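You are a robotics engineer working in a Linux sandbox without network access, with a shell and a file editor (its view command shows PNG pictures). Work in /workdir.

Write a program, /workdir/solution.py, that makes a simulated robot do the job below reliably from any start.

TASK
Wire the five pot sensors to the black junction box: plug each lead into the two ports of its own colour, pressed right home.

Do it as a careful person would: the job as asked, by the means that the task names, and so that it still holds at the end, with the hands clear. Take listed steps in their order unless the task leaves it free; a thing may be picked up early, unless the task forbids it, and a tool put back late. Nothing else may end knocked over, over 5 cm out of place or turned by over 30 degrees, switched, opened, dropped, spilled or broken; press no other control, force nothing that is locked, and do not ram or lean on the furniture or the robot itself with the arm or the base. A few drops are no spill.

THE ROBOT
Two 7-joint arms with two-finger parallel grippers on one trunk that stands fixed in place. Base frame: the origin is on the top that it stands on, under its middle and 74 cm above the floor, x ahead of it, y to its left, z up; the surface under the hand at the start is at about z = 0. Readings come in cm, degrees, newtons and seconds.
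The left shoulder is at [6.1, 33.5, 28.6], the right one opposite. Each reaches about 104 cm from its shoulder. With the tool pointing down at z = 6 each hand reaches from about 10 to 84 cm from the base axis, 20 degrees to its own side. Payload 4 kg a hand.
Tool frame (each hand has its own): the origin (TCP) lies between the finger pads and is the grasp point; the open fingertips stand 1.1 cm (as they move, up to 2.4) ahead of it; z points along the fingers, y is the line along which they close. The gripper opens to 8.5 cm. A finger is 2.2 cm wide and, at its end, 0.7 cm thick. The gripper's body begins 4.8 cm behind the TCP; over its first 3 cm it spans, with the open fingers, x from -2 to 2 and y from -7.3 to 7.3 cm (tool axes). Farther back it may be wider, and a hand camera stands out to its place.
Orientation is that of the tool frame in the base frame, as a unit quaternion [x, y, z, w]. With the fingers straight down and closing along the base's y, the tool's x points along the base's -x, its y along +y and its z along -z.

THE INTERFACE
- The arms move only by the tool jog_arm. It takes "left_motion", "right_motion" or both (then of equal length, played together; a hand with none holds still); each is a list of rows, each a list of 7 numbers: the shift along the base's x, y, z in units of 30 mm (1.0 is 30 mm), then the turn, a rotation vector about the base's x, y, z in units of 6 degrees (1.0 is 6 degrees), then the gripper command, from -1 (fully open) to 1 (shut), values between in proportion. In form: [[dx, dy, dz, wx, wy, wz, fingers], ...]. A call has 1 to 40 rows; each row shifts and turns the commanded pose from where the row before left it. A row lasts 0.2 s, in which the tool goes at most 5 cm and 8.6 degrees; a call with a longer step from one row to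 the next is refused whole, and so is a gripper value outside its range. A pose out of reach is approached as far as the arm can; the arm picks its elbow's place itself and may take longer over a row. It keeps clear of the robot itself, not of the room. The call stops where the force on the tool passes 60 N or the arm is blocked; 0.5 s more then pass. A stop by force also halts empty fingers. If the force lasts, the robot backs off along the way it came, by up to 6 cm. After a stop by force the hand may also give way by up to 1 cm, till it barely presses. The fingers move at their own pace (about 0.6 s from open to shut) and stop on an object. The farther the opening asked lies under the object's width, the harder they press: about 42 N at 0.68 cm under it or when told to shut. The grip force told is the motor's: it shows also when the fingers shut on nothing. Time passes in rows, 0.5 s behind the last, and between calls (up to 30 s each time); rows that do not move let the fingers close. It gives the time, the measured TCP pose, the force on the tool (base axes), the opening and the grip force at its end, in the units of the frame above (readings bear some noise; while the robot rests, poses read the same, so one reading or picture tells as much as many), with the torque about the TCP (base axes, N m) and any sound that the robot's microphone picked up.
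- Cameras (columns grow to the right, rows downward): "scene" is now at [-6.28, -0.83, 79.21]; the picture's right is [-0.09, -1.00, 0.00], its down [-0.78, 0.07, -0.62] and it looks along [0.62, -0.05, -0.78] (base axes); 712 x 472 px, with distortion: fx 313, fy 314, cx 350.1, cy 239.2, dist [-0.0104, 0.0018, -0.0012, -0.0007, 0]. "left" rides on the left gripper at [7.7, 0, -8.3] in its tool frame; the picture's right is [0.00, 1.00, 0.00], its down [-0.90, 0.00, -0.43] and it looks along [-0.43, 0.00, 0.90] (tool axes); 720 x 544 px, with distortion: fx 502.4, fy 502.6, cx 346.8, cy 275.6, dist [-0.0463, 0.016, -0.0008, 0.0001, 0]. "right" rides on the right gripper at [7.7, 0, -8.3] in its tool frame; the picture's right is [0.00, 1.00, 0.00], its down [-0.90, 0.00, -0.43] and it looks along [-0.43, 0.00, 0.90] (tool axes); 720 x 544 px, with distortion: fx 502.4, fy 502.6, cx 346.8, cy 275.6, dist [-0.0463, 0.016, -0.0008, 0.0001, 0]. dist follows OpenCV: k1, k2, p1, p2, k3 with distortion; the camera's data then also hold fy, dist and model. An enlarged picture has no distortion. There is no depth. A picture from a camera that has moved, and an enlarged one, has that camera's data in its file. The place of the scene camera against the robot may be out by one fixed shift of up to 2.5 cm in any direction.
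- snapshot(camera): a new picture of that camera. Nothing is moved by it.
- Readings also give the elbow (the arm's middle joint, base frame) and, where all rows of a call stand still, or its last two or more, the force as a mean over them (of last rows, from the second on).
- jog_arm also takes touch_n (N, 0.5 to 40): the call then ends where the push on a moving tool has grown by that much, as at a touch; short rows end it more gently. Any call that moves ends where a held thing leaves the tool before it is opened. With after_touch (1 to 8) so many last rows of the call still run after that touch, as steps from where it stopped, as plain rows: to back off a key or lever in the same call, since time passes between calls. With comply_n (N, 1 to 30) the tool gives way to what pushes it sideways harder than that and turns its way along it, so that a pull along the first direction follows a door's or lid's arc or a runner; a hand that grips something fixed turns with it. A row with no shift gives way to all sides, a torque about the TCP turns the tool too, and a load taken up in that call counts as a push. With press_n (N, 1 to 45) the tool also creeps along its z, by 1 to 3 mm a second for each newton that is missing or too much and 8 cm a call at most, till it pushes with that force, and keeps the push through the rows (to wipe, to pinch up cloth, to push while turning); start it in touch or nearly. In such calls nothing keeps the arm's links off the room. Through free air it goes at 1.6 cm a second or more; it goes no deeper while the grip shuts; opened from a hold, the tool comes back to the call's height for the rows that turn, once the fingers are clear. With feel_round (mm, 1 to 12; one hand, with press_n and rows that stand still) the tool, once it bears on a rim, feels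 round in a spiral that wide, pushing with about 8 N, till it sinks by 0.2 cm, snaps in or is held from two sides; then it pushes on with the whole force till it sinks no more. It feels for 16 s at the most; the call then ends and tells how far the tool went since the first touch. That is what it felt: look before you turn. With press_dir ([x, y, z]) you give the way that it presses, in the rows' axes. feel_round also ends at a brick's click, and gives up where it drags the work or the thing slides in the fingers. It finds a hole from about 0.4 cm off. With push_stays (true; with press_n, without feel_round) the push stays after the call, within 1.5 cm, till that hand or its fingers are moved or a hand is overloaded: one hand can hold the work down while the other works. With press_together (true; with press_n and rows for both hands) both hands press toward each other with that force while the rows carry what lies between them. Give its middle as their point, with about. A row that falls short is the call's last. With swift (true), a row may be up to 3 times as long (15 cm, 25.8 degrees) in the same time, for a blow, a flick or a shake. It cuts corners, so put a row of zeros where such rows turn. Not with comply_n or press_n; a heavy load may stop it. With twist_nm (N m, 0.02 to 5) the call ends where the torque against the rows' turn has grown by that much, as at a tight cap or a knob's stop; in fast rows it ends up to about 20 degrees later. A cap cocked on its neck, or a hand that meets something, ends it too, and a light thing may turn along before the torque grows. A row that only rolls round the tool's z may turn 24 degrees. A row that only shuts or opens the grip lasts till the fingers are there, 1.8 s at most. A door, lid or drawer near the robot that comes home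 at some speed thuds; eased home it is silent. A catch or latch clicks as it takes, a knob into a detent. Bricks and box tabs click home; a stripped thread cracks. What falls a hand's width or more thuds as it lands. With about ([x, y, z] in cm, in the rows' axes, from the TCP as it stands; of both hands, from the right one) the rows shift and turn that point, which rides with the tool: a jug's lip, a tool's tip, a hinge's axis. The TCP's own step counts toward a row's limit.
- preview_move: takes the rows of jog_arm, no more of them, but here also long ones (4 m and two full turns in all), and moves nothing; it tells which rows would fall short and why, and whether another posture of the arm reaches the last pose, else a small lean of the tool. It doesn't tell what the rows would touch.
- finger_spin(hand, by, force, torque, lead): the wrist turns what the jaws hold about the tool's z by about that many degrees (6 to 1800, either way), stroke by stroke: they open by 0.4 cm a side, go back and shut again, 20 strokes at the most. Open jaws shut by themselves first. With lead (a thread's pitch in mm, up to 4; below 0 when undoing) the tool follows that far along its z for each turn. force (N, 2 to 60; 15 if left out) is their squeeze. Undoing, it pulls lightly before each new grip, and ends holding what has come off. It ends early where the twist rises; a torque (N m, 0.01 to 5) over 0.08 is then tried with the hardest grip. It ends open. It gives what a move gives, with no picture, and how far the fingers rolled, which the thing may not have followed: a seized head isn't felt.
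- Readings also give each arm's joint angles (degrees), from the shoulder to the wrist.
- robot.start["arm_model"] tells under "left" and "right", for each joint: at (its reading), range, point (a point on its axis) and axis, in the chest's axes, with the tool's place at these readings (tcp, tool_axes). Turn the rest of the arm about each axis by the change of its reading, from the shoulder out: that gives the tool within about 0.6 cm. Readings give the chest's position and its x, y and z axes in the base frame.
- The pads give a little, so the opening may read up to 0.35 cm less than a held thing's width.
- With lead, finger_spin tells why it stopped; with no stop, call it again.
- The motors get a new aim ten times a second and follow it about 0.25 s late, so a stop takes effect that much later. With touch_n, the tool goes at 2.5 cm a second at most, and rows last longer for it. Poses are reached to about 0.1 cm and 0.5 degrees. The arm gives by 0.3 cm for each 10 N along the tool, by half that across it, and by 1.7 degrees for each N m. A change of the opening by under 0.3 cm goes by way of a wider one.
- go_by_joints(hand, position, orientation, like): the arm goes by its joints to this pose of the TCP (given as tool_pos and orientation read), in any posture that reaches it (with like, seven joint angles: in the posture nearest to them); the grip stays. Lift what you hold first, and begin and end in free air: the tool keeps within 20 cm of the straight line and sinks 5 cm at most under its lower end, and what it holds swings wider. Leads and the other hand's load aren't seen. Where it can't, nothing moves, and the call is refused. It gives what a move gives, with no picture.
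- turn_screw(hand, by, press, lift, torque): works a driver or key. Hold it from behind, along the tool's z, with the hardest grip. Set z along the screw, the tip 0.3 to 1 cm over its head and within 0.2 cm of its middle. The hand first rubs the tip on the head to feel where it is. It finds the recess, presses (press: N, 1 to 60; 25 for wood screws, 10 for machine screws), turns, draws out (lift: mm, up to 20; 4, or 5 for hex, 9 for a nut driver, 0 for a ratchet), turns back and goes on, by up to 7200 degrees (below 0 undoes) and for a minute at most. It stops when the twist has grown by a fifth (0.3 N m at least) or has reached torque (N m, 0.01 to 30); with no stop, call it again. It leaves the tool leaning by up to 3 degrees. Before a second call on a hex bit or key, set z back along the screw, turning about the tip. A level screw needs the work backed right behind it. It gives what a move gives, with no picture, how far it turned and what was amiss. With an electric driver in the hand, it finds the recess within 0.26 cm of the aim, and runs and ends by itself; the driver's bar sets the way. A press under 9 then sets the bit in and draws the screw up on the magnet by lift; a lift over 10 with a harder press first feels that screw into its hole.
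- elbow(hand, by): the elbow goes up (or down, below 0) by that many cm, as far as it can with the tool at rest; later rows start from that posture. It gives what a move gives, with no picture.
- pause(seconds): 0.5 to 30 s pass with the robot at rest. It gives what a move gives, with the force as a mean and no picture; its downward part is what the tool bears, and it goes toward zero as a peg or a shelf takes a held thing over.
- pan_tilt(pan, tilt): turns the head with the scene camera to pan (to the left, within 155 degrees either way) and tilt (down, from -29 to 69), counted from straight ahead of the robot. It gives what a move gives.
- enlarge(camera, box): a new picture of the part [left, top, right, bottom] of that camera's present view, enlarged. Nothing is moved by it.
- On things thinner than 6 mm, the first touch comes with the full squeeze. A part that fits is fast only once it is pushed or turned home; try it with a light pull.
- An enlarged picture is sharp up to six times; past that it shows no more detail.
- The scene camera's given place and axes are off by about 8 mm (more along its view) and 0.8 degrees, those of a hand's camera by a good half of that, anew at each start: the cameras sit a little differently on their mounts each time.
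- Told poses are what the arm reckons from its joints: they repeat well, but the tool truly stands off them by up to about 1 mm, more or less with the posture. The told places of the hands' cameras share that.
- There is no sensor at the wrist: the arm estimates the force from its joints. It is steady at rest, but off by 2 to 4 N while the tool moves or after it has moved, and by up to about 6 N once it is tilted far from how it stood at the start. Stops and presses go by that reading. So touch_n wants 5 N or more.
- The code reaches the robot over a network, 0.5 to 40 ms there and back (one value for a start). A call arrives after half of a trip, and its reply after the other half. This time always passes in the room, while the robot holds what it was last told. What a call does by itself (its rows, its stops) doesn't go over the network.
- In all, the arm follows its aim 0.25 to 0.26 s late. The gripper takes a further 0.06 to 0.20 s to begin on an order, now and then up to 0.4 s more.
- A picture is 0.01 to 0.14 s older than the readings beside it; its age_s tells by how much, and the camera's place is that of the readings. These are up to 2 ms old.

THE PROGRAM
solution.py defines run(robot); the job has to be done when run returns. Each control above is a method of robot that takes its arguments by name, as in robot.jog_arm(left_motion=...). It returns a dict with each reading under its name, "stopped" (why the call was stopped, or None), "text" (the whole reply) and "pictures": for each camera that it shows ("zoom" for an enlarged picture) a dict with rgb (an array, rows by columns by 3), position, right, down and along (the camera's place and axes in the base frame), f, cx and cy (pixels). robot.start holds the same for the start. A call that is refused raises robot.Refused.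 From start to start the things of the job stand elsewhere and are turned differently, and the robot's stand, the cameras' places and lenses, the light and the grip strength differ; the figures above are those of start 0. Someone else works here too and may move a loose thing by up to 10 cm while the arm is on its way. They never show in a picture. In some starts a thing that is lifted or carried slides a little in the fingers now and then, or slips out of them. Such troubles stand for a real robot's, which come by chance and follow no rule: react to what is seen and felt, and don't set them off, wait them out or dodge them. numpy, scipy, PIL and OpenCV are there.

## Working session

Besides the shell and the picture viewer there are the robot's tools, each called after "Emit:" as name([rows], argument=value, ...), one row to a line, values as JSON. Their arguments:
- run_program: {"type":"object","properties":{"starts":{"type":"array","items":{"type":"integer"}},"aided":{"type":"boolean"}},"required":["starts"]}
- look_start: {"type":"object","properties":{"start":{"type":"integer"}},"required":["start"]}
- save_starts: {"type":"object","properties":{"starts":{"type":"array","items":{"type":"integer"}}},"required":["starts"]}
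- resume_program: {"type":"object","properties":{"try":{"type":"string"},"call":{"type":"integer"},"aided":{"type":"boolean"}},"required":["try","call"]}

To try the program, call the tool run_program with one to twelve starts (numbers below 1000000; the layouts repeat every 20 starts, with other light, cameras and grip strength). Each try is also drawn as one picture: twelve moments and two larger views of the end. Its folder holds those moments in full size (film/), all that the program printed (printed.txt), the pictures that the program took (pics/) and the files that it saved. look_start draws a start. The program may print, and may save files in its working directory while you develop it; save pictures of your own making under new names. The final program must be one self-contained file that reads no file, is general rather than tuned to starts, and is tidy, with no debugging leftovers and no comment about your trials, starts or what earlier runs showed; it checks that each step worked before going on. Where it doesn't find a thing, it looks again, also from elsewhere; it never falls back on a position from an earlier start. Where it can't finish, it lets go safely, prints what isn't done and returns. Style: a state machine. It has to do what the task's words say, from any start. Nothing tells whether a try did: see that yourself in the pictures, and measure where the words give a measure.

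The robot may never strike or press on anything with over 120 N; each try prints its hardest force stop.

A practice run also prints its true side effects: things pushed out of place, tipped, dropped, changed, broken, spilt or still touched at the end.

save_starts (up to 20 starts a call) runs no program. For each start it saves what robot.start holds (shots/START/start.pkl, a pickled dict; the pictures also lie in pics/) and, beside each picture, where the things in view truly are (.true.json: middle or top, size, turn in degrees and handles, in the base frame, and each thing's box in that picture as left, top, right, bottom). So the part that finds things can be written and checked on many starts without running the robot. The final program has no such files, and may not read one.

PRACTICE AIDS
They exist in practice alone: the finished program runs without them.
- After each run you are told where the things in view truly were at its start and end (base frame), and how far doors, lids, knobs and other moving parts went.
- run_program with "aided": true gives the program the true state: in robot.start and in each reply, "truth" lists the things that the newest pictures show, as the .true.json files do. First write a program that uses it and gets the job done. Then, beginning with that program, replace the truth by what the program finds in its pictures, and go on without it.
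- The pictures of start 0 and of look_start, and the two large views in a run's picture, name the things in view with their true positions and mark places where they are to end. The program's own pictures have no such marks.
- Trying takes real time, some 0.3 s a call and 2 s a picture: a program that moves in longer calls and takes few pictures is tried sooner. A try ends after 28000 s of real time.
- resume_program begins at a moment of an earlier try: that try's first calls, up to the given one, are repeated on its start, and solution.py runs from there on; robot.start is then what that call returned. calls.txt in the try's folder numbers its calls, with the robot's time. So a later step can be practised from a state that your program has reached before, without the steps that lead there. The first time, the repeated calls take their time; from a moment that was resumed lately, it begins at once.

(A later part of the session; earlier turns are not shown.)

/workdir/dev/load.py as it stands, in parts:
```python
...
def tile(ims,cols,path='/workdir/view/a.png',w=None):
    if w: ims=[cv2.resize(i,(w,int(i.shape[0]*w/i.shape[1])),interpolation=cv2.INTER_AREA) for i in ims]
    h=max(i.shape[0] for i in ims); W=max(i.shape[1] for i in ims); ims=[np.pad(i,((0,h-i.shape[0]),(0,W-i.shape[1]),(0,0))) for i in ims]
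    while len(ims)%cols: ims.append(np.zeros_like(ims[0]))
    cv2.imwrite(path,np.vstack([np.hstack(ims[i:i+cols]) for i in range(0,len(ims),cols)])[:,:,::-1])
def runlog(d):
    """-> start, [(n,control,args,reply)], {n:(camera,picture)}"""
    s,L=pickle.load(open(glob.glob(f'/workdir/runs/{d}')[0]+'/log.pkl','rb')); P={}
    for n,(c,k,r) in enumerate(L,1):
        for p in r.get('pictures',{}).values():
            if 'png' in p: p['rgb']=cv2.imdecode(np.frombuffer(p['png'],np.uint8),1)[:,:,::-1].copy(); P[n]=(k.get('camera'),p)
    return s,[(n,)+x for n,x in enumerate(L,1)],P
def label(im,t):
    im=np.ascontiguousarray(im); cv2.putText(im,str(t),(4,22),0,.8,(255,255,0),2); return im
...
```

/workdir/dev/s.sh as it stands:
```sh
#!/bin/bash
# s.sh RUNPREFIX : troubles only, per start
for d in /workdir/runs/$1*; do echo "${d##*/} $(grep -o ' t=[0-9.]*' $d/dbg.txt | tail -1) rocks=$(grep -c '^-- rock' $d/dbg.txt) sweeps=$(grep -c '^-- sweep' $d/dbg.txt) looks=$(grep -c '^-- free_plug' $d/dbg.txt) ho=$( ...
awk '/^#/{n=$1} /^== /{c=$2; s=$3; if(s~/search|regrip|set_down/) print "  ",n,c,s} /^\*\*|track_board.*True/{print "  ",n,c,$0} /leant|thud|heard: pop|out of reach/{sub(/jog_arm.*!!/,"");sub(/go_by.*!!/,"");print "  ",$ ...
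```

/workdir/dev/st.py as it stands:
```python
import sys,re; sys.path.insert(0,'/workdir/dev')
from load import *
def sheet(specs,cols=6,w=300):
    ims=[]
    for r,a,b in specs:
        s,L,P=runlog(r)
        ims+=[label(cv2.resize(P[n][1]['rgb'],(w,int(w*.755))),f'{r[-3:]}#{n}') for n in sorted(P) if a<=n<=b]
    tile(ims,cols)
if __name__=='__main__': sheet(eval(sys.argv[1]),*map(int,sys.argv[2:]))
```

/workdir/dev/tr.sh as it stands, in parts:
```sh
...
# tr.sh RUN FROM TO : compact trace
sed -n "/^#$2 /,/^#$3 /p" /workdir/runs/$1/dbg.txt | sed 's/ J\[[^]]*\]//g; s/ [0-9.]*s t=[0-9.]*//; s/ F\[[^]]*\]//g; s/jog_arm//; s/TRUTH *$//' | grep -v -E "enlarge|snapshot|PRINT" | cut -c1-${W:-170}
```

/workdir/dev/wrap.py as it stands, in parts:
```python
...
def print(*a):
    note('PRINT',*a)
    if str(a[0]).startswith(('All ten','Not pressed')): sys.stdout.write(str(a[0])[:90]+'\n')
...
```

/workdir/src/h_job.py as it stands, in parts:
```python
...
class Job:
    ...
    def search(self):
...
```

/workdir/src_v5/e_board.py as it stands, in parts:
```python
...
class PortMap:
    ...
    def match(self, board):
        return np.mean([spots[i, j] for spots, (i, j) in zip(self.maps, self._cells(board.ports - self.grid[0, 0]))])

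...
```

Emit:
run_program(starts=[240,242,243,248,251,256,257,258,259,279], aided=true)

```text
start 240: the program ran to its end; ended at 925 s after 440 calls; force stops 0; side effects: none; picture: runs/029_start240/film.png
truly, at the start (base frame, cm): red lead middle [73.1, 46.2, 0.2]; red plug middle [64.2, 39.5, 0.7], turned 117.0 degrees; red plug middle [62.4, 43.1, 0.7], turned 117.0 degrees; yellow lead middle [66.5, -34.9, 0.3]; yellow plug middle [58.7, -43.9, 0.7], turned 129.0 degrees; yellow plug middle [55.5, -36.9, 0.7], turned 117.0 degrees; green lead middle [29.9, -36.4, 0.3]; green plug middle [30.1, -25.3, 0.7], turned -10.0 degrees; green plug middle [34.0, -26.1, 0.7], turned -10.0 degrees; blue lead middle [62.8, -46.7, 0.9]; blue plug middle [52.5, -48.7, 0.7], turned -57.0 degrees; blue plug middle [54.0, -40.6, 0.8], turned 139.0 degrees; white lead middle [59.5, 46.1, 0.3]; white plug middle [48.3, 46.4, 0.7], turned 55.0 degrees; white plug middle [50.8, 49.5, 0.7], turned 53.0 degrees; sensor bar middle [54.3, 4.0, 2.7], turned 95.0 degrees
truly, at the end (base frame, cm): red lead middle [54.9, -4.7, 7.1]; red plug middle [61.7, 0.0, 5.2], turned -70.0 degrees; red plug middle [53.7, -8.9, 5.3], turned -22.0 degrees; yellow lead middle [53.2, 4.5, 7.8]; yellow plug middle [60.9, 9.2, 5.1], turned -119.0 degrees; yellow plug middle [53.1, -2.5, 5.3], turned -56.0 degrees; green lead middle [60.3, 3.0, 7.3]; green plug middle [62.1, -4.5, 5.1], turned -110.0 degrees; green plug middle [52.5, 3.9, 5.3], turned -18.0 degrees; blue lead middle [58.1, 6.1, 9.4]; blue plug middle [60.4, 13.7, 5.2], turned 65.0 degrees; blue plug middle [51.9, 10.2, 5.3], turned -130.0 degrees; white lead middle [58.6, 13.4, 7.2]; white plug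 middle [51.4, 16.6, 5.3], turned 48.0 degrees; white plug middle [61.3, 4.6, 5.1], turned -113.0 degrees; sensor bar middle [54.3, 4.0, 2.7], turned 95.0 degrees
All ten plugs are pressed home.

start 242: the program ran to its end; ended at 898 s after 426 calls; force stops 0; side effects: none; picture: runs/029_start242/film.png
truly, at the start (base frame, cm): red lead middle [73.3, 54.8, 0.2]; red plug middle [62.5, 52.4, 0.7], turned 91.0 degrees; red plug middle [62.3, 56.4, 0.7], turned 92.0 degrees; yellow lead middle [73.4, -32.6, 0.2]; yellow plug middle [62.9, -29.0, 0.7], turned 64.0 degrees; yellow plug middle [64.9, -25.5, 0.7], turned 59.0 degrees; green lead middle [47.3, -27.3, 0.3]; green plug middle [39.5, -19.4, 0.7], turned 36.0 degrees; green plug middle [42.8, -17.2, 0.7], turned 36.0 degrees; blue lead middle [69.7, -44.6, 0.3]; blue plug middle [59.0, -41.6, 0.7], turned 65.0 degrees; blue plug middle [60.8, -38.0, 0.7], turned 65.0 degrees; white lead middle [70.6, 65.9, 0.3]; white plug middle [60.3, 61.9, 0.7], turned 103.0 degrees; white plug middle [59.6, 65.8, 0.7], turned 103.0 degrees; sensor bar middle [53.0, 17.0, 2.7], turned 105.0 degrees
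truly, at the end (base frame, cm): red lead middle [54.4, 10.9, 6.1]; red plug middle [61.0, 14.4, 5.1], turned -65.0 degrees; red plug middle [54.7, 4.2, 5.3], turned -13.0 degrees; yellow lead middle [61.3, 14.1, 9.2]; yellow plug middle [53.0, 10.4, 5.3], turned 35.0 degrees; yellow plug middle [58.6, 23.3, 5.1], turned -103.0 degrees; green lead middle [59.4, 16.9, 7.5]; green plug middle [62.2, 10.0, 5.1], turned -111.0 degrees; green plug middle [51.3, 16.5, 5.3], turned -19.0 degrees; blue lead middle [49.1, 26.9, 8.3]; blue plug middle [57.4, 27.7, 5.1], turned -111.0 degrees; blue plug middle [49.5, 22.7, 5.4], turned -7.0 degrees; white lead middle [54.0, 26.6, 6.6]; white plug middle [59.8, 18.9, 5.1], turned -71.0 degrees; white plug middle [47.9, 28.9, 5.3], turned 16.0 degrees; sensor bar middle [53.0, 17.0, 2.7], turned 105.0 degrees
All ten plugs are pressed home.

start 243: the program ran to its end; ended at 903 s after 426 calls; force stops 0; side effects: none; picture: runs/029_start243/film.png
truly, at the start (base frame, cm): red lead middle [48.9, 36.0, 0.3]; red plug middle [37.8, 34.8, 0.7], turned 87.0 degrees; red plug middle [38.1, 38.8, 0.7], turned 88.0 degrees; yellow lead middle [61.2, -30.2, 0.3]; yellow plug middle [52.8, -37.3, 0.7], turned 122.0 degrees; yellow plug middle [50.8, -33.9, 0.7], turned 125.0 degrees; green lead middle [46.1, -35.3, 0.3]; green plug middle [50.9, -25.7, 0.7], turned -29.0 degrees; green plug middle [54.3, -27.7, 0.7], turned -28.0 degrees; blue lead middle [64.2, -52.5, 0.3]; blue plug middle [53.2, -51.4, 0.7], turned 76.0 degrees; blue plug middle [54.3, -47.5, 0.7], turned 76.0 degrees; white lead middle [57.8, 40.5, 0.3]; white plug middle [47.3, 43.9, 0.7], turned 63.0 degrees; white plug middle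 [49.2, 47.4, 0.7], turned 63.0 degrees; sensor bar middle [52.7, 5.2, 2.7], turned 82.0 degrees
truly, at the end (base frame, cm): red lead middle [57.7, -9.0, 10.5]; red plug middle [49.1, -7.2, 5.3], turned -27.0 degrees; red plug middle [59.0, -0.3, 5.1], turned -131.0 degrees; yellow lead middle [51.2, 7.5, 12.8]; yellow plug middle [60.2, 8.8, 5.4], turned -121.0 degrees; yellow plug middle [50.0, -0.7, 5.5], turned -9.0 degrees; green lead middle [51.2, -4.5, 7.1]; green plug middle [50.9, 5.5, 5.3], turned -4.0 degrees; green plug middle [58.3, -4.9, 5.2], turned -119.0 degrees; blue lead middle [54.9, 17.3, 7.2]; blue plug middle [61.0, 13.4, 5.1], turned -109.0 degrees; blue plug middle [51.8, 11.8, 5.3], turned -14.0 degrees; white lead middle [53.8, 8.5, 13.2]; white plug middle [52.8, 18.2, 5.3], turned -13.0 degrees; white plug middle [59.6, 4.2, 5.1], turned -117.0 degrees; sensor bar middle [52.7, 5.2, 2.7], turned 82.0 degrees
All ten plugs are pressed home.

start 248: the program ran to its end; ended at 902 s after 426 calls; force stops 0; side effects: none; picture: runs/029_start248/film.png
truly, at the start (base frame, cm): red lead middle [71.0, 60.5, 0.3]; red plug middle [63.8, 52.1, 0.7], turned 131.0 degrees; red plug middle [61.2, 55.2, 0.7], turned 131.0 degrees; yellow lead middle [67.8, -17.1, 0.3]; yellow plug middle [60.1, -25.1, 0.7], turned 127.0 degrees; yellow plug middle [57.8, -21.8, 0.7], turned 127.0 degrees; green lead middle [33.1, -27.4, 0.3]; green plug middle [27.7, -17.8, 0.7], turned 21.0 degrees; green plug middle [31.4, -16.5, 0.7], turned 21.0 degrees; blue lead middle [59.9, -42.5, 0.3]; blue plug middle [48.9, -42.4, 0.7], turned 81.0 degrees; blue plug middle [49.6, -38.5, 0.7], turned 81.0 degrees; white lead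 middle [57.8, 60.3, 0.3]; white plug middle [46.9, 58.2, 0.7], turned 92.0 degrees; white plug middle [46.9, 62.2, 0.7], turned 92.0 degrees; sensor bar middle [50.4, 13.8, 2.7], turned 113.0 degrees
truly, at the end (base frame, cm): red lead middle [62.0, 4.2, 10.3]; red plug middle [53.8, 1.3, 5.3], turned -7.0 degrees; red plug middle [58.7, 12.3, 5.1], turned -116.0 degrees; yellow lead middle [49.2, 13.8, 7.9]; yellow plug middle [55.1, 20.7, 5.1], turned -97.0 degrees; yellow plug middle [51.3, 7.2, 5.4], turned -38.0 degrees; green lead middle [56.7, 14.2, 7.3]; green plug middle [60.5, 8.1, 5.1], turned -109.0 degrees; green plug middle [48.8, 13.1, 5.4], turned -27.0 degrees; blue lead middle [46.7, 21.4, 6.0]; blue plug middle [53.3, 25.0, 5.1], turned -97.0 degrees; blue plug middle [46.3, 18.9, 5.3], turned -38.0 degrees; white lead middle [50.0, 23.4, 6.5]; white plug middle [56.9, 16.5, 5.1], turned -69.0 degrees; white plug middle [43.8, 24.8, 5.3], turned 23.0 degrees
All ten plugs are pressed home.

start 251: the program ran to its end; ended at 916 s after 427 calls; force stops 0; side effects: none; picture: runs/029_start251/film.png
truly, at the start (base frame, cm): red lead middle [52.6, 46.8, 0.4]; red plug middle [44.6, 39.0, 0.7], turned 107.0 degrees; red plug middle [42.4, 42.4, 0.7], turned 126.0 degrees; yellow lead middle [65.2, -38.3, 0.3]; yellow plug middle [54.8, -42.3, 0.7], turned 102.0 degrees; yellow plug middle [54.1, -38.3, 0.7], turned 103.0 degrees; green lead middle [31.7, -54.2, 0.3]; green plug middle [27.1, -44.1, 0.7], turned 16.0 degrees; green plug middle [31.0, -43.2, 0.7], turned 16.0 degrees; blue lead middle [75.5, -62.7, 0.0]; blue plug middle [64.4, -63.3, 0.7], turned 72.0 degrees; blue plug middle [64.9, -59.3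, 0.7], turned 75.0 degrees; white lead middle [48.6, 41.1, 0.3]; white plug middle [40.8, 33.2, 0.7], turned 127.0 degrees; white plug middle [38.5, 36.5, 0.7], turned 127.0 degrees; sensor bar middle [50.5, -2.6, 2.7], turned 66.0 degrees
truly, at the end (base frame, cm): red lead middle [52.2, -16.7, 12.2]; red plug middle [43.6, -13.6, 5.3], turned -30.0 degrees; red plug middle [55.0, -9.7, 5.1], turned -131.0 degrees; yellow lead middle [53.3, -10.0, 10.5]; yellow plug middle [46.2, -7.7, 5.3], turned 16.0 degrees; yellow plug middle [58.7, -1.3, 5.1], turned -111.0 degrees; green lead middle [52.5, -6.3, 6.7]; green plug middle [53.1, -13.9, 5.1], turned -123.0 degrees; green plug middle [48.8, -1.9, 5.3], turned -38.0 degrees; blue lead middle [54.0, 5.4, 6.4]; blue plug middle [60.6, 2.9, 5.1], turned -109.0 degrees; blue plug middle [51.4, 4.0, 5.3], turned -48.0 degrees; white lead middle [55.9, 3.6, 6.7]; white plug middle [56.9, -5.4, 5.2], turned -79.0 degrees; white plug middle [54.1, 9.8, 5.3], turned -21.0 degrees; sensor bar middle [50.5, -2.6, 2.7], turned 66.0 degrees
All ten plugs are pressed home.

start 256: the program ran to its end; ended at 905 s after 422 calls; force stops 0; side effects: none; picture: runs/029_start256/film.png
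truly, at the start (base frame, cm): red lead middle [67.5, 31.6, 0.3]; red plug middle [60.1, 23.3, 0.7], turned 130.0 degrees; red plug middle [57.7, 26.4, 0.7], turned 130.0 degrees; yellow lead middle [72.4, -45.7, 0.3]; yellow plug middle [62.6, -50.9, 0.7], turned 109.0 degrees; yellow plug middle [61.4, -47.1, 0.7], turned 110.0 degrees; green lead middle [29.9, -50.5, 0.3]; green plug middle [31.1, -39.5, 0.7], turned -15.0 degrees; green plug middle [34.9, -40.7, 0.7], turned -15.0 degrees; blue lead middle [71.2, -59.3, 0.3]; blue plug middle [60.5, -62.2, 0.7], turned 96.0 degrees; blue plug middle [60.2, -58.2, 0.7], turned 97.0 degrees; white lead middle [56.3, 42.9, 0.3]; white plug middle [46.3, 38.3, 0.7], turned 106.0 degrees; white plug middle [45.3, 42.2, 0.7], turned 106.0 degrees; sensor bar middle [51.3, -3.7, 2.7], turned 88.0 degrees
truly, at the end (base frame, cm): red lead middle [58.0, -17.4, 9.9]; red plug middle [49.1, -16.5, 5.4], turned -33.0 degrees; red plug middle [58.2, -8.6, 5.1], turned -120.0 degrees; yellow lead middle [58.4, -9.0, 9.9]; yellow plug middle [49.3, -10.0, 5.3], turned 22.0 degrees; yellow plug middle [58.5, 0.6, 5.1], turned -117.0 degrees; green lead middle [54.5, -6.6, 6.8]; green plug middle [58.0, -13.2, 5.1], turned -111.0 degrees; green plug middle [49.5, -3.6, 5.3], turned -36.0 degrees; blue lead middle [50.5, 7.1, 8.4]; blue plug middle [58.7, 5.1, 5.2], turned -118.0 degrees; blue plug middle [49.8, 2.8, 5.3], turned -8.0 degrees; white lead middle [55.1, 5.1, 6.6]; white plug middle [58.4, -3.9, 5.2], turned -78.0 degrees; white plug middle [50.0, 9.2, 5.3], turned 0.0 degrees; sensor bar middle [51.3, -3.7, 2.7], turned 88.0 degrees
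All ten plugs are pressed home.

start 257: the program ran to its end; ended at 882 s after 424 calls; force stops 0; side effects: none; picture: runs/029_start257/film.png
truly, at the start (base frame, cm): red lead middle [56.7, 34.4, 0.3]; red plug middle [45.7, 33.7, 0.7], turned 85.0 degrees; red plug middle [46.1, 37.6, 0.7], turned 85.0 degrees; yellow lead middle [66.5, -35.4, 0.3]; yellow plug middle [55.9, -38.7, 0.7], turned 99.0 degrees; yellow plug middle [55.5, -34.7, 0.7], turned 99.0 degrees; green lead middle [37.0, -39.4, 0.3]; green plug middle [38.3, -28.4, 0.7], turned -15.0 degrees; green plug middle [42.1, -29.6, 0.7], turned -15.0 degrees; blue lead middle [62.8, -54.1, 0.3]; blue plug middle [51.7, -54.0, 0.7], turned 81.0 degrees; blue plug middle [52.5, -50.1, 0.7], turned 81.0 degrees; white lead middle [53.6, 50.1, 0.3]; white plug middle [43.1, 53.7, 0.7], turned 62.0 degrees; white plug middle [45.1, 57.2, 0.7], turned 62.0 degrees; sensor bar middle [50.2, 3.4, 2.7], turned 88.0 degrees
truly, at the end (base frame, cm): red lead middle [57.3, -9.5, 11.3]; red plug middle [48.0, -9.3, 5.3], turned -24.0 degrees; red plug middle [57.1, -1.4, 5.1], turned -141.0 degrees; yellow lead middle [55.3, -2.5, 11.2]; yellow plug middle [48.2, -2.9, 5.3], turned 17.0 degrees; yellow plug middle [57.4, 7.7, 5.1], turned -114.0 degrees; green lead middle [56.0, 1.8, 6.8]; green plug middle [56.9, -6.0, 5.1], turned -129.0 degrees; green plug middle [48.4, 3.5, 5.3], turned -17.0 degrees; blue lead middle [49.4, 13.8, 8.1]; blue plug middle [57.5, 12.3, 5.1], turned -122.0 degrees; blue plug middle [48.6, 9.8, 5.3], turned -23.0 degrees; white lead middle [53.9, 12.1, 6.6]; white plug middle [57.2, 3.1, 5.1], turned -79.0 degrees; white plug middle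 [48.9, 16.3, 5.3], turned 6.0 degrees; sensor bar middle [50.2, 3.4, 2.7], turned 88.0 degrees
All ten plugs are pressed home.

start 258: the program ran to its end; ended at 923 s after 422 calls; force stops 0; side effects: none; picture: runs/029_start258/film.png
truly, at the start (base frame, cm): red lead middle [70.8, 63.1, 0.3]; red plug middle [63.1, 55.0, 0.7], turned 128.0 degrees; red plug middle [60.8, 58.2, 0.7], turned 128.0 degrees; yellow lead middle [68.1, -22.8, 0.3]; yellow plug middle [57.1, -23.3, 0.7], turned 84.0 degrees; yellow plug middle [57.6, -19.3, 0.7], turned 84.0 degrees; green lead middle [24.1, -20.8, 0.3]; green plug middle [28.0, -10.5, 0.7], turned -29.0 degrees; green plug middle [31.4, -12.5, 0.7], turned -29.0 degrees; blue lead middle [70.0, -34.3, 0.3]; blue plug middle [62.0, -42.0, 0.7], turned 125.0 degrees; blue plug middle [59.8, -38.7, 0.7], turned 125.0 degrees; white lead middle [49.4, 67.2, 0.3]; white plug middle [39.7, 61.8, 0.7], turned 110.0 degrees; white plug middle [38.5, 65.6, 0.7], turned 110.0 degrees; sensor bar middle [51.5, 14.2, 2.7], turned 111.0 degrees
truly, at the end (base frame, cm): red lead middle [53.4, 8.3, 6.0]; red plug middle [59.7, 12.4, 5.1], turned -55.0 degrees; red plug middle [54.4, 1.6, 5.3], turned -8.0 degrees; yellow lead middle [60.0, 11.9, 9.3]; yellow plug middle [52.1, 7.6, 5.3], turned 30.0 degrees; yellow plug middle [56.4, 21.0, 5.1], turned -98.0 degrees; green lead middle [57.5, 14.9, 7.0]; green plug middle [61.3, 8.1, 5.1], turned -104.0 degrees; green plug middle [49.8, 13.6, 5.4], turned -5.0 degrees; blue lead middle [47.0, 23.3, 8.0]; blue plug middle [54.8, 25.3, 5.1], turned -102.0 degrees; blue plug middle [47.6, 19.6, 5.3], turned -15.0 degrees; white lead middle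 [51.5, 23.3, 6.6]; white plug middle [58.1, 16.7, 5.1], turned -55.0 degrees; white plug middle [45.3, 25.6, 5.3], turned 21.0 degrees
All ten plugs are pressed home.

start 259: the program ran to its end; ended at 895 s after 422 calls; force stops 0; side effects: none; picture: runs/029_start259/film.png
truly, at the start (base frame, cm): red lead middle [74.7, 51.1, 0.1]; red plug middle [64.4, 47.0, 0.7], turned 96.0 degrees; red plug middle [63.6, 51.0, 0.7], turned 97.0 degrees; yellow lead middle [59.1, -15.6, 0.3]; yellow plug middle [49.9, -21.8, 0.7], turned 116.0 degrees; yellow plug middle [48.3, -18.1, 0.7], turned 116.0 degrees; green lead middle [33.1, -27.4, 0.3]; green plug middle [35.2, -16.5, 0.7], turned -20.0 degrees; green plug middle [38.9, -18.0, 0.7], turned -20.0 degrees; blue lead middle [65.3, -42.5, 0.3]; blue plug middle [54.3, -43.4, 0.7], turned 86.0 degrees; blue plug middle [54.7, -39.4, 0.7], turned 86.0 degrees; white lead middle [60.1, 68.1, 0.3]; white plug middle [50.0, 63.6, 0.7], turned 105.0 degrees; white plug middle [49.0, 67.5, 0.7], turned 105.0 degrees; sensor bar middle [50.9, 17.1, 2.7], turned 113.0 degrees
truly, at the end (base frame, cm): red lead middle [53.1, 11.3, 6.1]; red plug middle [59.2, 15.6, 5.1], turned -51.0 degrees; red plug middle [54.3, 4.6, 5.3], turned -6.0 degrees; yellow lead middle [59.5, 15.1, 9.5]; yellow plug middle [51.8, 10.5, 5.3], turned 40.0 degrees; yellow plug middle [55.6, 24.0, 5.1], turned -97.0 degrees; green lead middle [57.1, 18.2, 7.6]; green plug middle [60.9, 11.4, 5.2], turned -100.0 degrees; green plug middle [49.3, 16.4, 5.3], turned 7.0 degrees; blue lead middle [45.7, 26.4, 8.5]; blue plug middle [53.8, 28.3, 5.1], turned -98.0 degrees; blue plug middle [46.8, 22.3, 5.3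], turned 5.0 degrees; white lead middle [50.4, 26.1, 6.6]; white plug middle [57.4, 19.8, 5.2], turned -53.0 degrees; white plug middle [44.2, 28.2, 5.4], turned 23.0 degrees; sensor bar middle [50.9, 17.1, 2.7], turned 113.0 degrees
All ten plugs are pressed home.

start 279: the program ran to its end; ended at 916 s after 426 calls; force stops 0; side effects: none; picture: runs/029_start279/film.png
truly, at the start (base frame, cm): red lead middle [74.7, 51.1, 0.1]; red plug middle [64.4, 47.0, 0.7], turned 96.0 degrees; red plug middle [63.6, 51.0, 0.7], turned 97.0 degrees; yellow lead middle [59.1, -15.6, 0.3]; yellow plug middle [49.9, -21.8, 0.7], turned 116.0 degrees; yellow plug middle [48.3, -18.1, 0.7], turned 116.0 degrees; green lead middle [33.1, -27.4, 0.3]; green plug middle [35.2, -16.5, 0.7], turned -20.0 degrees; green plug middle [38.9, -18.0, 0.7], turned -20.0 degrees; blue lead middle [65.3, -42.5, 0.3]; blue plug middle [54.3, -43.4, 0.7], turned 86.0 degrees; blue plug middle [54.7, -39.4, 0.7], turned 86.0 degrees; white lead middle [60.1, 68.1, 0.3]; white plug middle [50.0, 63.6, 0.7], turned 105.0 degrees; white plug middle [49.0, 67.5, 0.7], turned 105.0 degrees; sensor bar middle [50.9, 17.1, 2.7], turned 113.0 degrees
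truly, at the end (base frame, cm): red lead middle [53.0, 11.2, 6.0]; red plug middle [59.2, 15.6, 5.1], turned -56.0 degrees; red plug middle [54.3, 4.6, 5.3], turned -4.0 degrees; yellow lead middle [59.6, 15.1, 9.3]; yellow plug middle [51.8, 10.5, 5.3], turned 30.0 degrees; yellow plug middle [55.6, 24.1, 5.1], turned -94.0 degrees; green lead middle [57.1, 18.0, 7.6]; green plug middle [61.0, 11.4, 5.1], turned -102.0 degrees; green plug middle [49.3, 16.4, 5.4], turned 6.0 degrees; blue lead middle [46.1, 25.8, 8.0]; blue plug middle [53.8, 28.3, 5.1], turned -102.0 degrees; blue plug middle [46.8, 22.3, 5.3], turned -15.0 degrees; white lead middle [50.6, 26.6, 6.6]; white plug middle [57.4, 19.8, 5.1], turned -57.0 degrees; white plug middle [44.3, 28.2, 5.3], turned 25.0 degrees; sensor bar middle [50.9, 17.1, 2.7], turned 113.0 degrees
All ten plugs are pressed home.
```

```bash
cd /workdir; N=4 dev/s.sh 029 | cut -c1-120; python - <<'E'
import sys,pickle
s,L=pickle.load(open('/workdir/runs/029_start243/log.pkl','rb'))
last=None
for n,(c,k,r) in enumerate(L,1):
    if r.get('truth') and r.get('pictures'):
        t=[(p['centre'],p.get('tilt')) for p in r['truth'] if p['name']=='yellow plug' and p['centre'][0]>45 and 4<p['centre'][2]<7.5]
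        if t and t!=last: print(n,c,t); last=t
print([p for p in L[-6][2].get('truth',[]) if 'yellow' in p['name']][:3])
E
grep -n "== yellow push_in" runs/029_start243/dbg.txt; sed -n '/== yellow push_in/,/== blue pick_up/p' runs/029_start243/dbg.txt | sed 's/ J\[[^]]*\]//g; s/ [0-9.]*s t=[0-9.]*//; s/jog_arm//; s/held=.*//; s/TRUTH.*//' | grep -v -E "enlarge|snapshot" | cut -c1-200; grep "plug_lag.*yellow" runs/029_start243/dbg.txt | cut -c1-60
```

```text
029_start240  t=924.6 rocks=0 sweeps=10 looks=13 ho=10 | All ten plugs are pressed home.
029_start242  t=897.6 rocks=0 sweeps=10 looks=11 ho=10 | All ten plugs are pressed home.
029_start243  t=902.7 rocks=0 sweeps=10 looks=12 ho=10 | All ten plugs are pressed home.
029_start248  t=901.5 rocks=0 sweeps=10 looks=11 ho=10 | All ten plugs are pressed home.
029_start251  t=915.5 rocks=0 sweeps=10 looks=12 ho=10 | All ten plugs are pressed home.
029_start256  t=905.2 rocks=1 sweeps=10 looks=10 ho=10 | All ten plugs are pressed home.
029_start257  t=882.0 rocks=0 sweeps=10 looks=11 ho=10 | All ten plugs are pressed home.
029_start258  t=923.4 rocks=1 sweeps=10 looks=10 ho=10 | All ten plugs are pressed home.
029_start259  t=894.6 rocks=0 sweeps=10 looks=11 ho=10 | All ten plugs are pressed home.
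029_start279  t=916.4 rocks=0 sweeps=10 looks=11 ho=10 | All ten plugs are pressed home.
320 enlarge [([60.3, 8.8, 5.1], 1)]
335 enlarge [([60.3, 8.8, 5.1], 1), ([50.0, -0.8, 5.3], 1)]
407 enlarge [([60.0, 8.9, 5.2], 10), ([49.9, -0.6, 5.4], 7)]
414 snapshot [([60.2, 8.8, 5.4], 3), ([50.0, -0.7, 5.5], 3)]
[{'name': 'yellow lead', 'centre': [51.2, 7.5, 12.8], 'corners': [[46.8, 12.1, 16.0], [45.1, 11.7, 15.8], [50.0, -0.6, 7.5], [60.1, 8.8, 7.5]], 'top_z': 16.1}, {'name': 'yellow plug', 'centre': [60.2, 8.8, 5.4], 'size': [1.4, 1.4, 4.6], 'yaw': -121.0, 'tilt': 3, 'foot_top_z': [3.1, 7.7]}, {'name': 'yellow plug', 'centre': [50.0, -0.7, 5.5], 'size': [1.4, 1.4, 4.6], 'yaw': -9.0, 'tilt': 3, 'foot_top_z': [3.1, 7.8]}]
390:== yellow push_in held={'left': 'Plug([0.65 0.   1.9 ],[0.57 0.   0.82])', 'right': 'Plug([0.62 0.   1.89],[0.58 0.   0.82])'}
413:== yellow push_in held={'right': 'Plug([0.62 0.   1.89],[0.58 0.   0.82])'}
== yellow push_in 
-- line_up['left'] -> None 
#313  L[61.37, 8.75, 8.74] F[1.3, -0.3, -0.7] w1.4/31.1
#314  L[61.38, 8.76, 8.02] F[0.4, 0.0, 1.1] w1.4/31.0 !! stopped in row 8 (left hand): the force on the tool changed by as much as was asked; the commanded pose now lies on the row's line, as far alon
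#315  L[60.53, 9.16, 8.05] F[1.5, -0.7, -2.1] w1.4/30.3
#316  L[60.55, 9.16, 8.16] F[1.1, -0.8, -2.8] w1.4/30.9
-- sweep_port['left'] -> -0.01 
#317  L[60.6, 9.27, 7.06] F[0.9, -0.4, 0.5] w1.4/30.9 !! the left tool went since the first touch: [0.07, 0.11, -0.67] | heard: snap | stopped in row 3 (left hand): it sank and bears again, or is held
-- tip -0.95
== yellow let_go 
#318  L[60.59, 9.27, 7.05] F[1.1, -0.7, -0.1] w2.67/0.1
#319  L[62.03, 11.87, 11.1] F[0.6, -0.8, -1.3] w2.67/0.0
-- plug_lag['left', 'left', 'yellow'] -> 0.14 
#321  L[66.73, 18.59, 22.13] F[0.7, -1.0, -2.5] w2.67/0.1
#322  L[66.04, 19.83, 24.92] F[1.1, -2.0, -2.3] w2.67/0.1
#323 go_by_joints L[39.97, 47.99, 30.02] F[0.9, -1.1, -2.0] w2.67/0.1
== yellow carry_to_port 
#324 go_by_joints R[39.37, 0.67, 22.65] F[0.5, -1.2, -0.1] w1.4/30.8
-- track_board[] -> False 
#326  R[49.21, -1.0, 10.22] F[-0.6, 0.5, -0.2] w1.4/30.9
== yellow push_in 
-- line_up['right'] -> None 
#328  R[49.56, 0.36, 9.0] F[1.1, -1.1, 1.8] w1.4/31.1
#329  R[49.56, 0.4, 8.18] F[-0.3, -0.1, 2.6] w1.4/31.0 !! stopped in row 8 (right hand): the force on the tool changed by as much as was asked; the commanded pose now lies on the row's line, as far al
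#330  R[49.39, -0.65, 8.27] F[-0.6, 2.7, 1.1] w1.4/30.9
#331  R[49.51, -0.62, 8.31] F[-0.6, 1.8, 0.7] w1.4/31.0
-- sweep_port['right'] -> -0.02 
#332  R[49.4, -0.7, 7.24] F[0.7, 0.5, 1.8] w1.4/31.3 !! the right tool went since the first touch: [-0.08, 0.03, -0.69] | heard: snap | stopped in row 3 (right hand): it sank and bears again, or is he
-- tip -0.95
== yellow let_go 
#333  R[49.4, -0.7, 7.24] F[1.3, 0.5, 1.6] w2.57/0.1
#334  R[46.41, -0.14, 11.27] F[0.7, -0.2, -0.7] w2.57/0.1
-- plug_lag['right', 'right', 'yellow'] -> 0.02 
#336  R[39.65, 0.94, 22.67] F[-0.4, -0.1, -1.5] w2.6/0.1
== blue pick_up 
-- plug_lag['left', 'left', 'yellow'] -> 0.14 TRUTH [60.3, 8
-- plug_lag['right', 'right', 'yellow'] -> 0.02 TRUTH [60.3,
-- plug_lag['right', 'left', 'yellow'] -> 0.12 TRUTH [60.2, 
-- plug_lag['right', 'right', 'yellow'] -> 0.00 TRUTH [60.2,
```

```bash
cd /workdir && sed -n '/== blue carry_to_port held={.right/,/#415/p' runs/029_start243/dbg.txt | sed 's/ J\[[^]]*\]//g; s/ [0-9.]*s t=[0-9.]*//; s/jog_arm//; s/held=.*//; s/TRUTH.*//' | cut -c1-110; cat > dev/zs.py <<'E'
import sys,pickle,glob,numpy as np
for d in sorted(glob.glob(f'/workdir/runs/{sys.argv[1]}*')):
    s,L=pickle.load(open(d+'/log.pkl','rb')); seen={}; out=[]
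    bar=[p for p in s['truth'] if p['name']=='sensor bar'][0]; a=np.radians(bar['yaw']-90)
    for n,(c,k,r) in enumerate(L,1):
        if r.get('truth') and r.get('pictures'):
            for p in r['truth']:
                if p['name'].endswith('plug') and 5<p['centre'][2]<5.8:
                    u=(np.array(p['centre'][:2])-bar['centre'][:2])@[np.cos(a),np.sin(a)]
                    if not(abs(u+1.87)<.7 or abs(u-7.04)<.7): continue
                    key=p['name'][0]+('B' if u>3 else 'S'); v=(round(p['centre'][2]-(5.1 if u>3 else 5.3),1),p.get('tilt'))
                    if (v[0]>.15 or v[1]>5) and seen.get(key)!=v: out.append(f"{key}#{n}:{v[0]}/{v[1]}")
                    seen[key]=v
    print(d[-3:],' '.join(out)[:200],'| end tilts',[v[1] for v in seen.values()])
E
python dev/zs.py 029; python dev/st.py "[('029_start243',396,414)]" 2 720
```

```text
== blue carry_to_port 
#396 go_by_joints R[41.42, 13.36, 22.75] F[1.2, -1.2, 1.3] w1.43/31.4
#397 snapshot 1.9s
-- track_board[] -> False 
#398  R[51.29, 11.89, 10.27] F[-2.0, -0.4, -1.5] w1.43/30.7
== blue push_in 
#399 enlarge 3.3s
-- line_up['right'] -> None 
#400  R[51.4, 12.93, 9.17] F[-0.3, -1.9, 0.5] w1.43/30.9
#401  R[51.42, 12.98, 8.25] F[-0.3, -0.5, 2.0] w1.43/31.2 !! stopped in row 8 (right hand): the force on the t
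#402  R[51.36, 11.99, 8.32] F[-1.0, 1.5, -1.0] w1.43/30.6
#403  R[51.24, 11.9, 8.45] F[0.4, 0.7, -0.8] w1.43/31.2
-- sweep_port['right'] -> -0.04 
#404  R[51.22, 11.92, 7.31] F[0.6, 1.0, 1.2] w1.43/30.8 !! the right tool went since the first touch: [-0.05, 
-- tip -0.97
== blue let_go 
#405  R[51.22, 11.92, 7.3] F[0.6, 0.4, 1.7] w2.6/0.0
#406  R[48.58, 11.96, 10.86] F[6.7, -2.2, -6.7] w2.6/0.0
#407 enlarge 2.3s
-- plug_lag['right', 'right', 'blue'] -> 0.04 
#408  R[47.56, 11.71, 10.47] F[4.7, -0.1, -3.1] w2.6/0.0 !! stopped in row 9 (right hand): the force on the to
#409  R[48.39, 12.03, 10.87] F[1.3, -2.3, -2.8] w2.6/0.0
#410  R[55.6, 8.01, 24.6] F[1.4, 1.4, 0.0] w2.6/0.1
#411  R[55.65, 8.04, 27.3] F[1.4, 0.1, -1.0] w2.6/0.0
== None inspect 
#412  L[39.98, 47.98, 30.0] F[0.2, 0.4, -0.9] w2.67/0.1
#413 go_by_joints R[41.15, 9.59, 28.6] F[1.6, 0.4, 0.7] w2.6/0.0
#414 snapshot 1.7s
-- track_board[] -> False 
#415 enlarge 2.3s
240  | end tilts [0, 0, 2, 0, 0, 0, 0, 1, 2, 1]
242  | end tilts [0, 0, 0, 0, 0, 0, 0, 0, 0, 2]
243 yB#407:0.1/10 yS#407:0.1/7 yB#414:0.3/3 yS#414:0.2/3 | end tilts [1, 1, 1, 1, 0, 0, 3, 3, 0, 0]
248  | end tilts [0, 1, 0, 0, 1, 1, 1, 2, 0, 1]
251  | end tilts [0, 1, 1, 0, 1, 0, 1, 1, 0, 1]
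256  | end tilts [0, 1, 0, 1, 1, 0, 0, 1, 3, 1]
257  | end tilts [0, 0, 1, 1, 0, 0, 0, 1, 0, 1]
258  | end tilts [0, 0, 0, 0, 1, 1, 0, 0, 0, 1]
259  | end tilts [1, 1, 0, 1, 1, 2, 1, 0, 0, 0]
279  | end tilts [0, 0, 0, 0, 1, 0, 0, 1, 0, 0]
```

View /workdir/view/a.png

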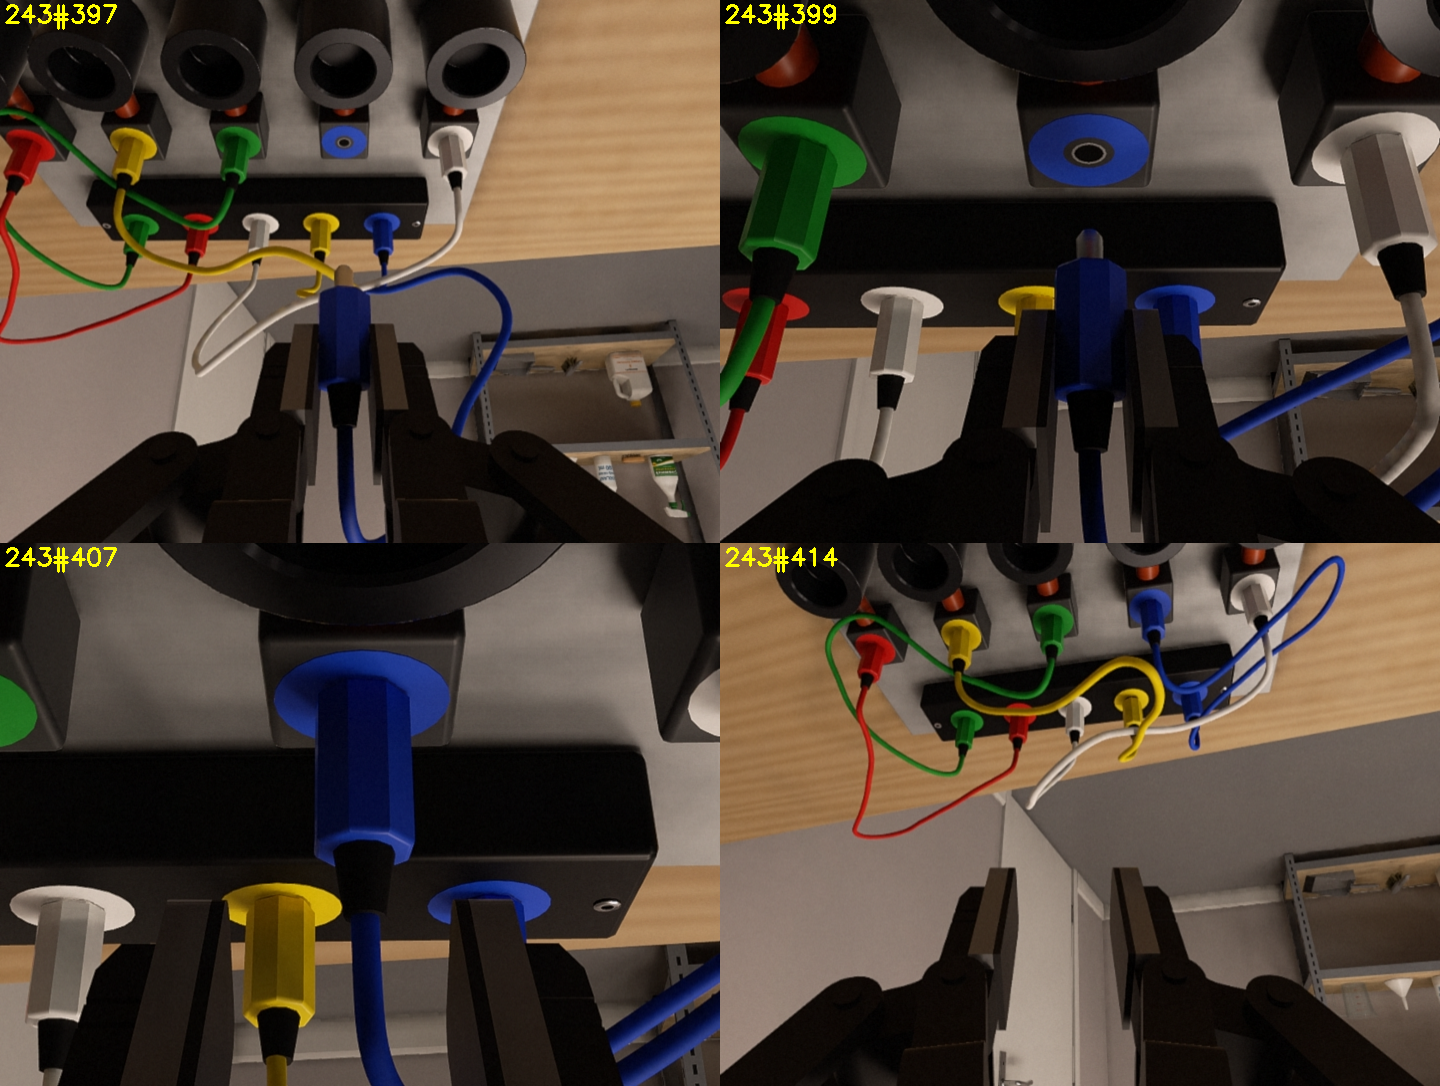

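```bash
cd /workdir && python - <<'E'
import sys; sys.path.insert(0,'/workdir/dev')
from load import *
ims=[]
for r,ns in (('029_start243',(423,424,419,418)),('029_start257',range(413,423))):
    s,L,P=runlog(r); ns=[n for n in ns if n in P]
    if '257' in r: ns=[ns[-2],ns[-1],ns[4],ns[3]]
    ims+=[label(cv2.resize(P[n][1]['rgb'][40:420,170:550],(450,450),interpolation=cv2.INTER_CUBIC),f'{r[-3:]}#{n}') for n in ns]
tile(ims,4)
E
grep -A3 -E "^== .* let_go" runs/026_start203/dbg.txt | grep -E "^#.*jog" | awk 'NR%2==0' | sed 's/.*F\[/[/; s/ w.*//' | paste -sd' '; grep -c "stopped in row" runs/026_start203/dbg.txt; cat > dev/tug.py <<'E'
import sys,re,glob,numpy as np
F=[]
for d in sorted(sum((glob.glob(f'/workdir/runs/{p}*') for p in sys.argv[1:]),[])):
    for blk in re.split(r'\n(?=== )',open(d+'/dbg.txt').read()):
        m=re.match(r"== (\w+) (let_go|carry_to_port)",blk)
        if not m: continue
        J=[l for l in blk.split('\n') if ' jog_arm ' in l]
        f=[np.array(eval(re.search(r'F(\[.*?\])',l)[1])) for l in J]; h=re.search(r' ([LR])\[',J[0])[1] if J else ''
        if m[2]=='let_go':
            g=np.linalg.norm(f[1]-f[0]); F.append(g); st=[l.split()[0] for l in J if 'stopped' in l]
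            if g>4.5 or st: print(d[-3:],m[1],h,'back',round(g,1),f[1],st)
        elif J and np.linalg.norm(f[-1])>6: print(d[-3:],m[1],h,'enter',f[-1])
print(np.percentile(F,[50,90,97,99]))
E
python dev/tug.py 026 029
```

```text
[-3.5, 1.6, 1.3] [-0.4, -3.9, -1.9] [-2.1, 0.2, 0.2] [0.4, -3.9, -1.1] [-1.8, -0.1, 1.7] [0.2, -2.9, -2.2] [-3.5, 0.3, -0.2] [1.6, -5.0, -1.2] [-1.8, -0.6, 0.1] [1.3, -4.5, -0.9]
23
203 yellow L back 2.8 [-3.5  0.3 -0.2] ['#324', '#326', '#328']
243 blue R back 10.7 [ 6.7 -2.2 -6.7] ['#408']
248 white R back 4.8 [-1.1 -2.6 -3.2] []
258 yellow R back 4.7 [ 0.8 -0.9 -1.3] []
[1.93648995 3.32835855 3.93708807 4.61919058]
```

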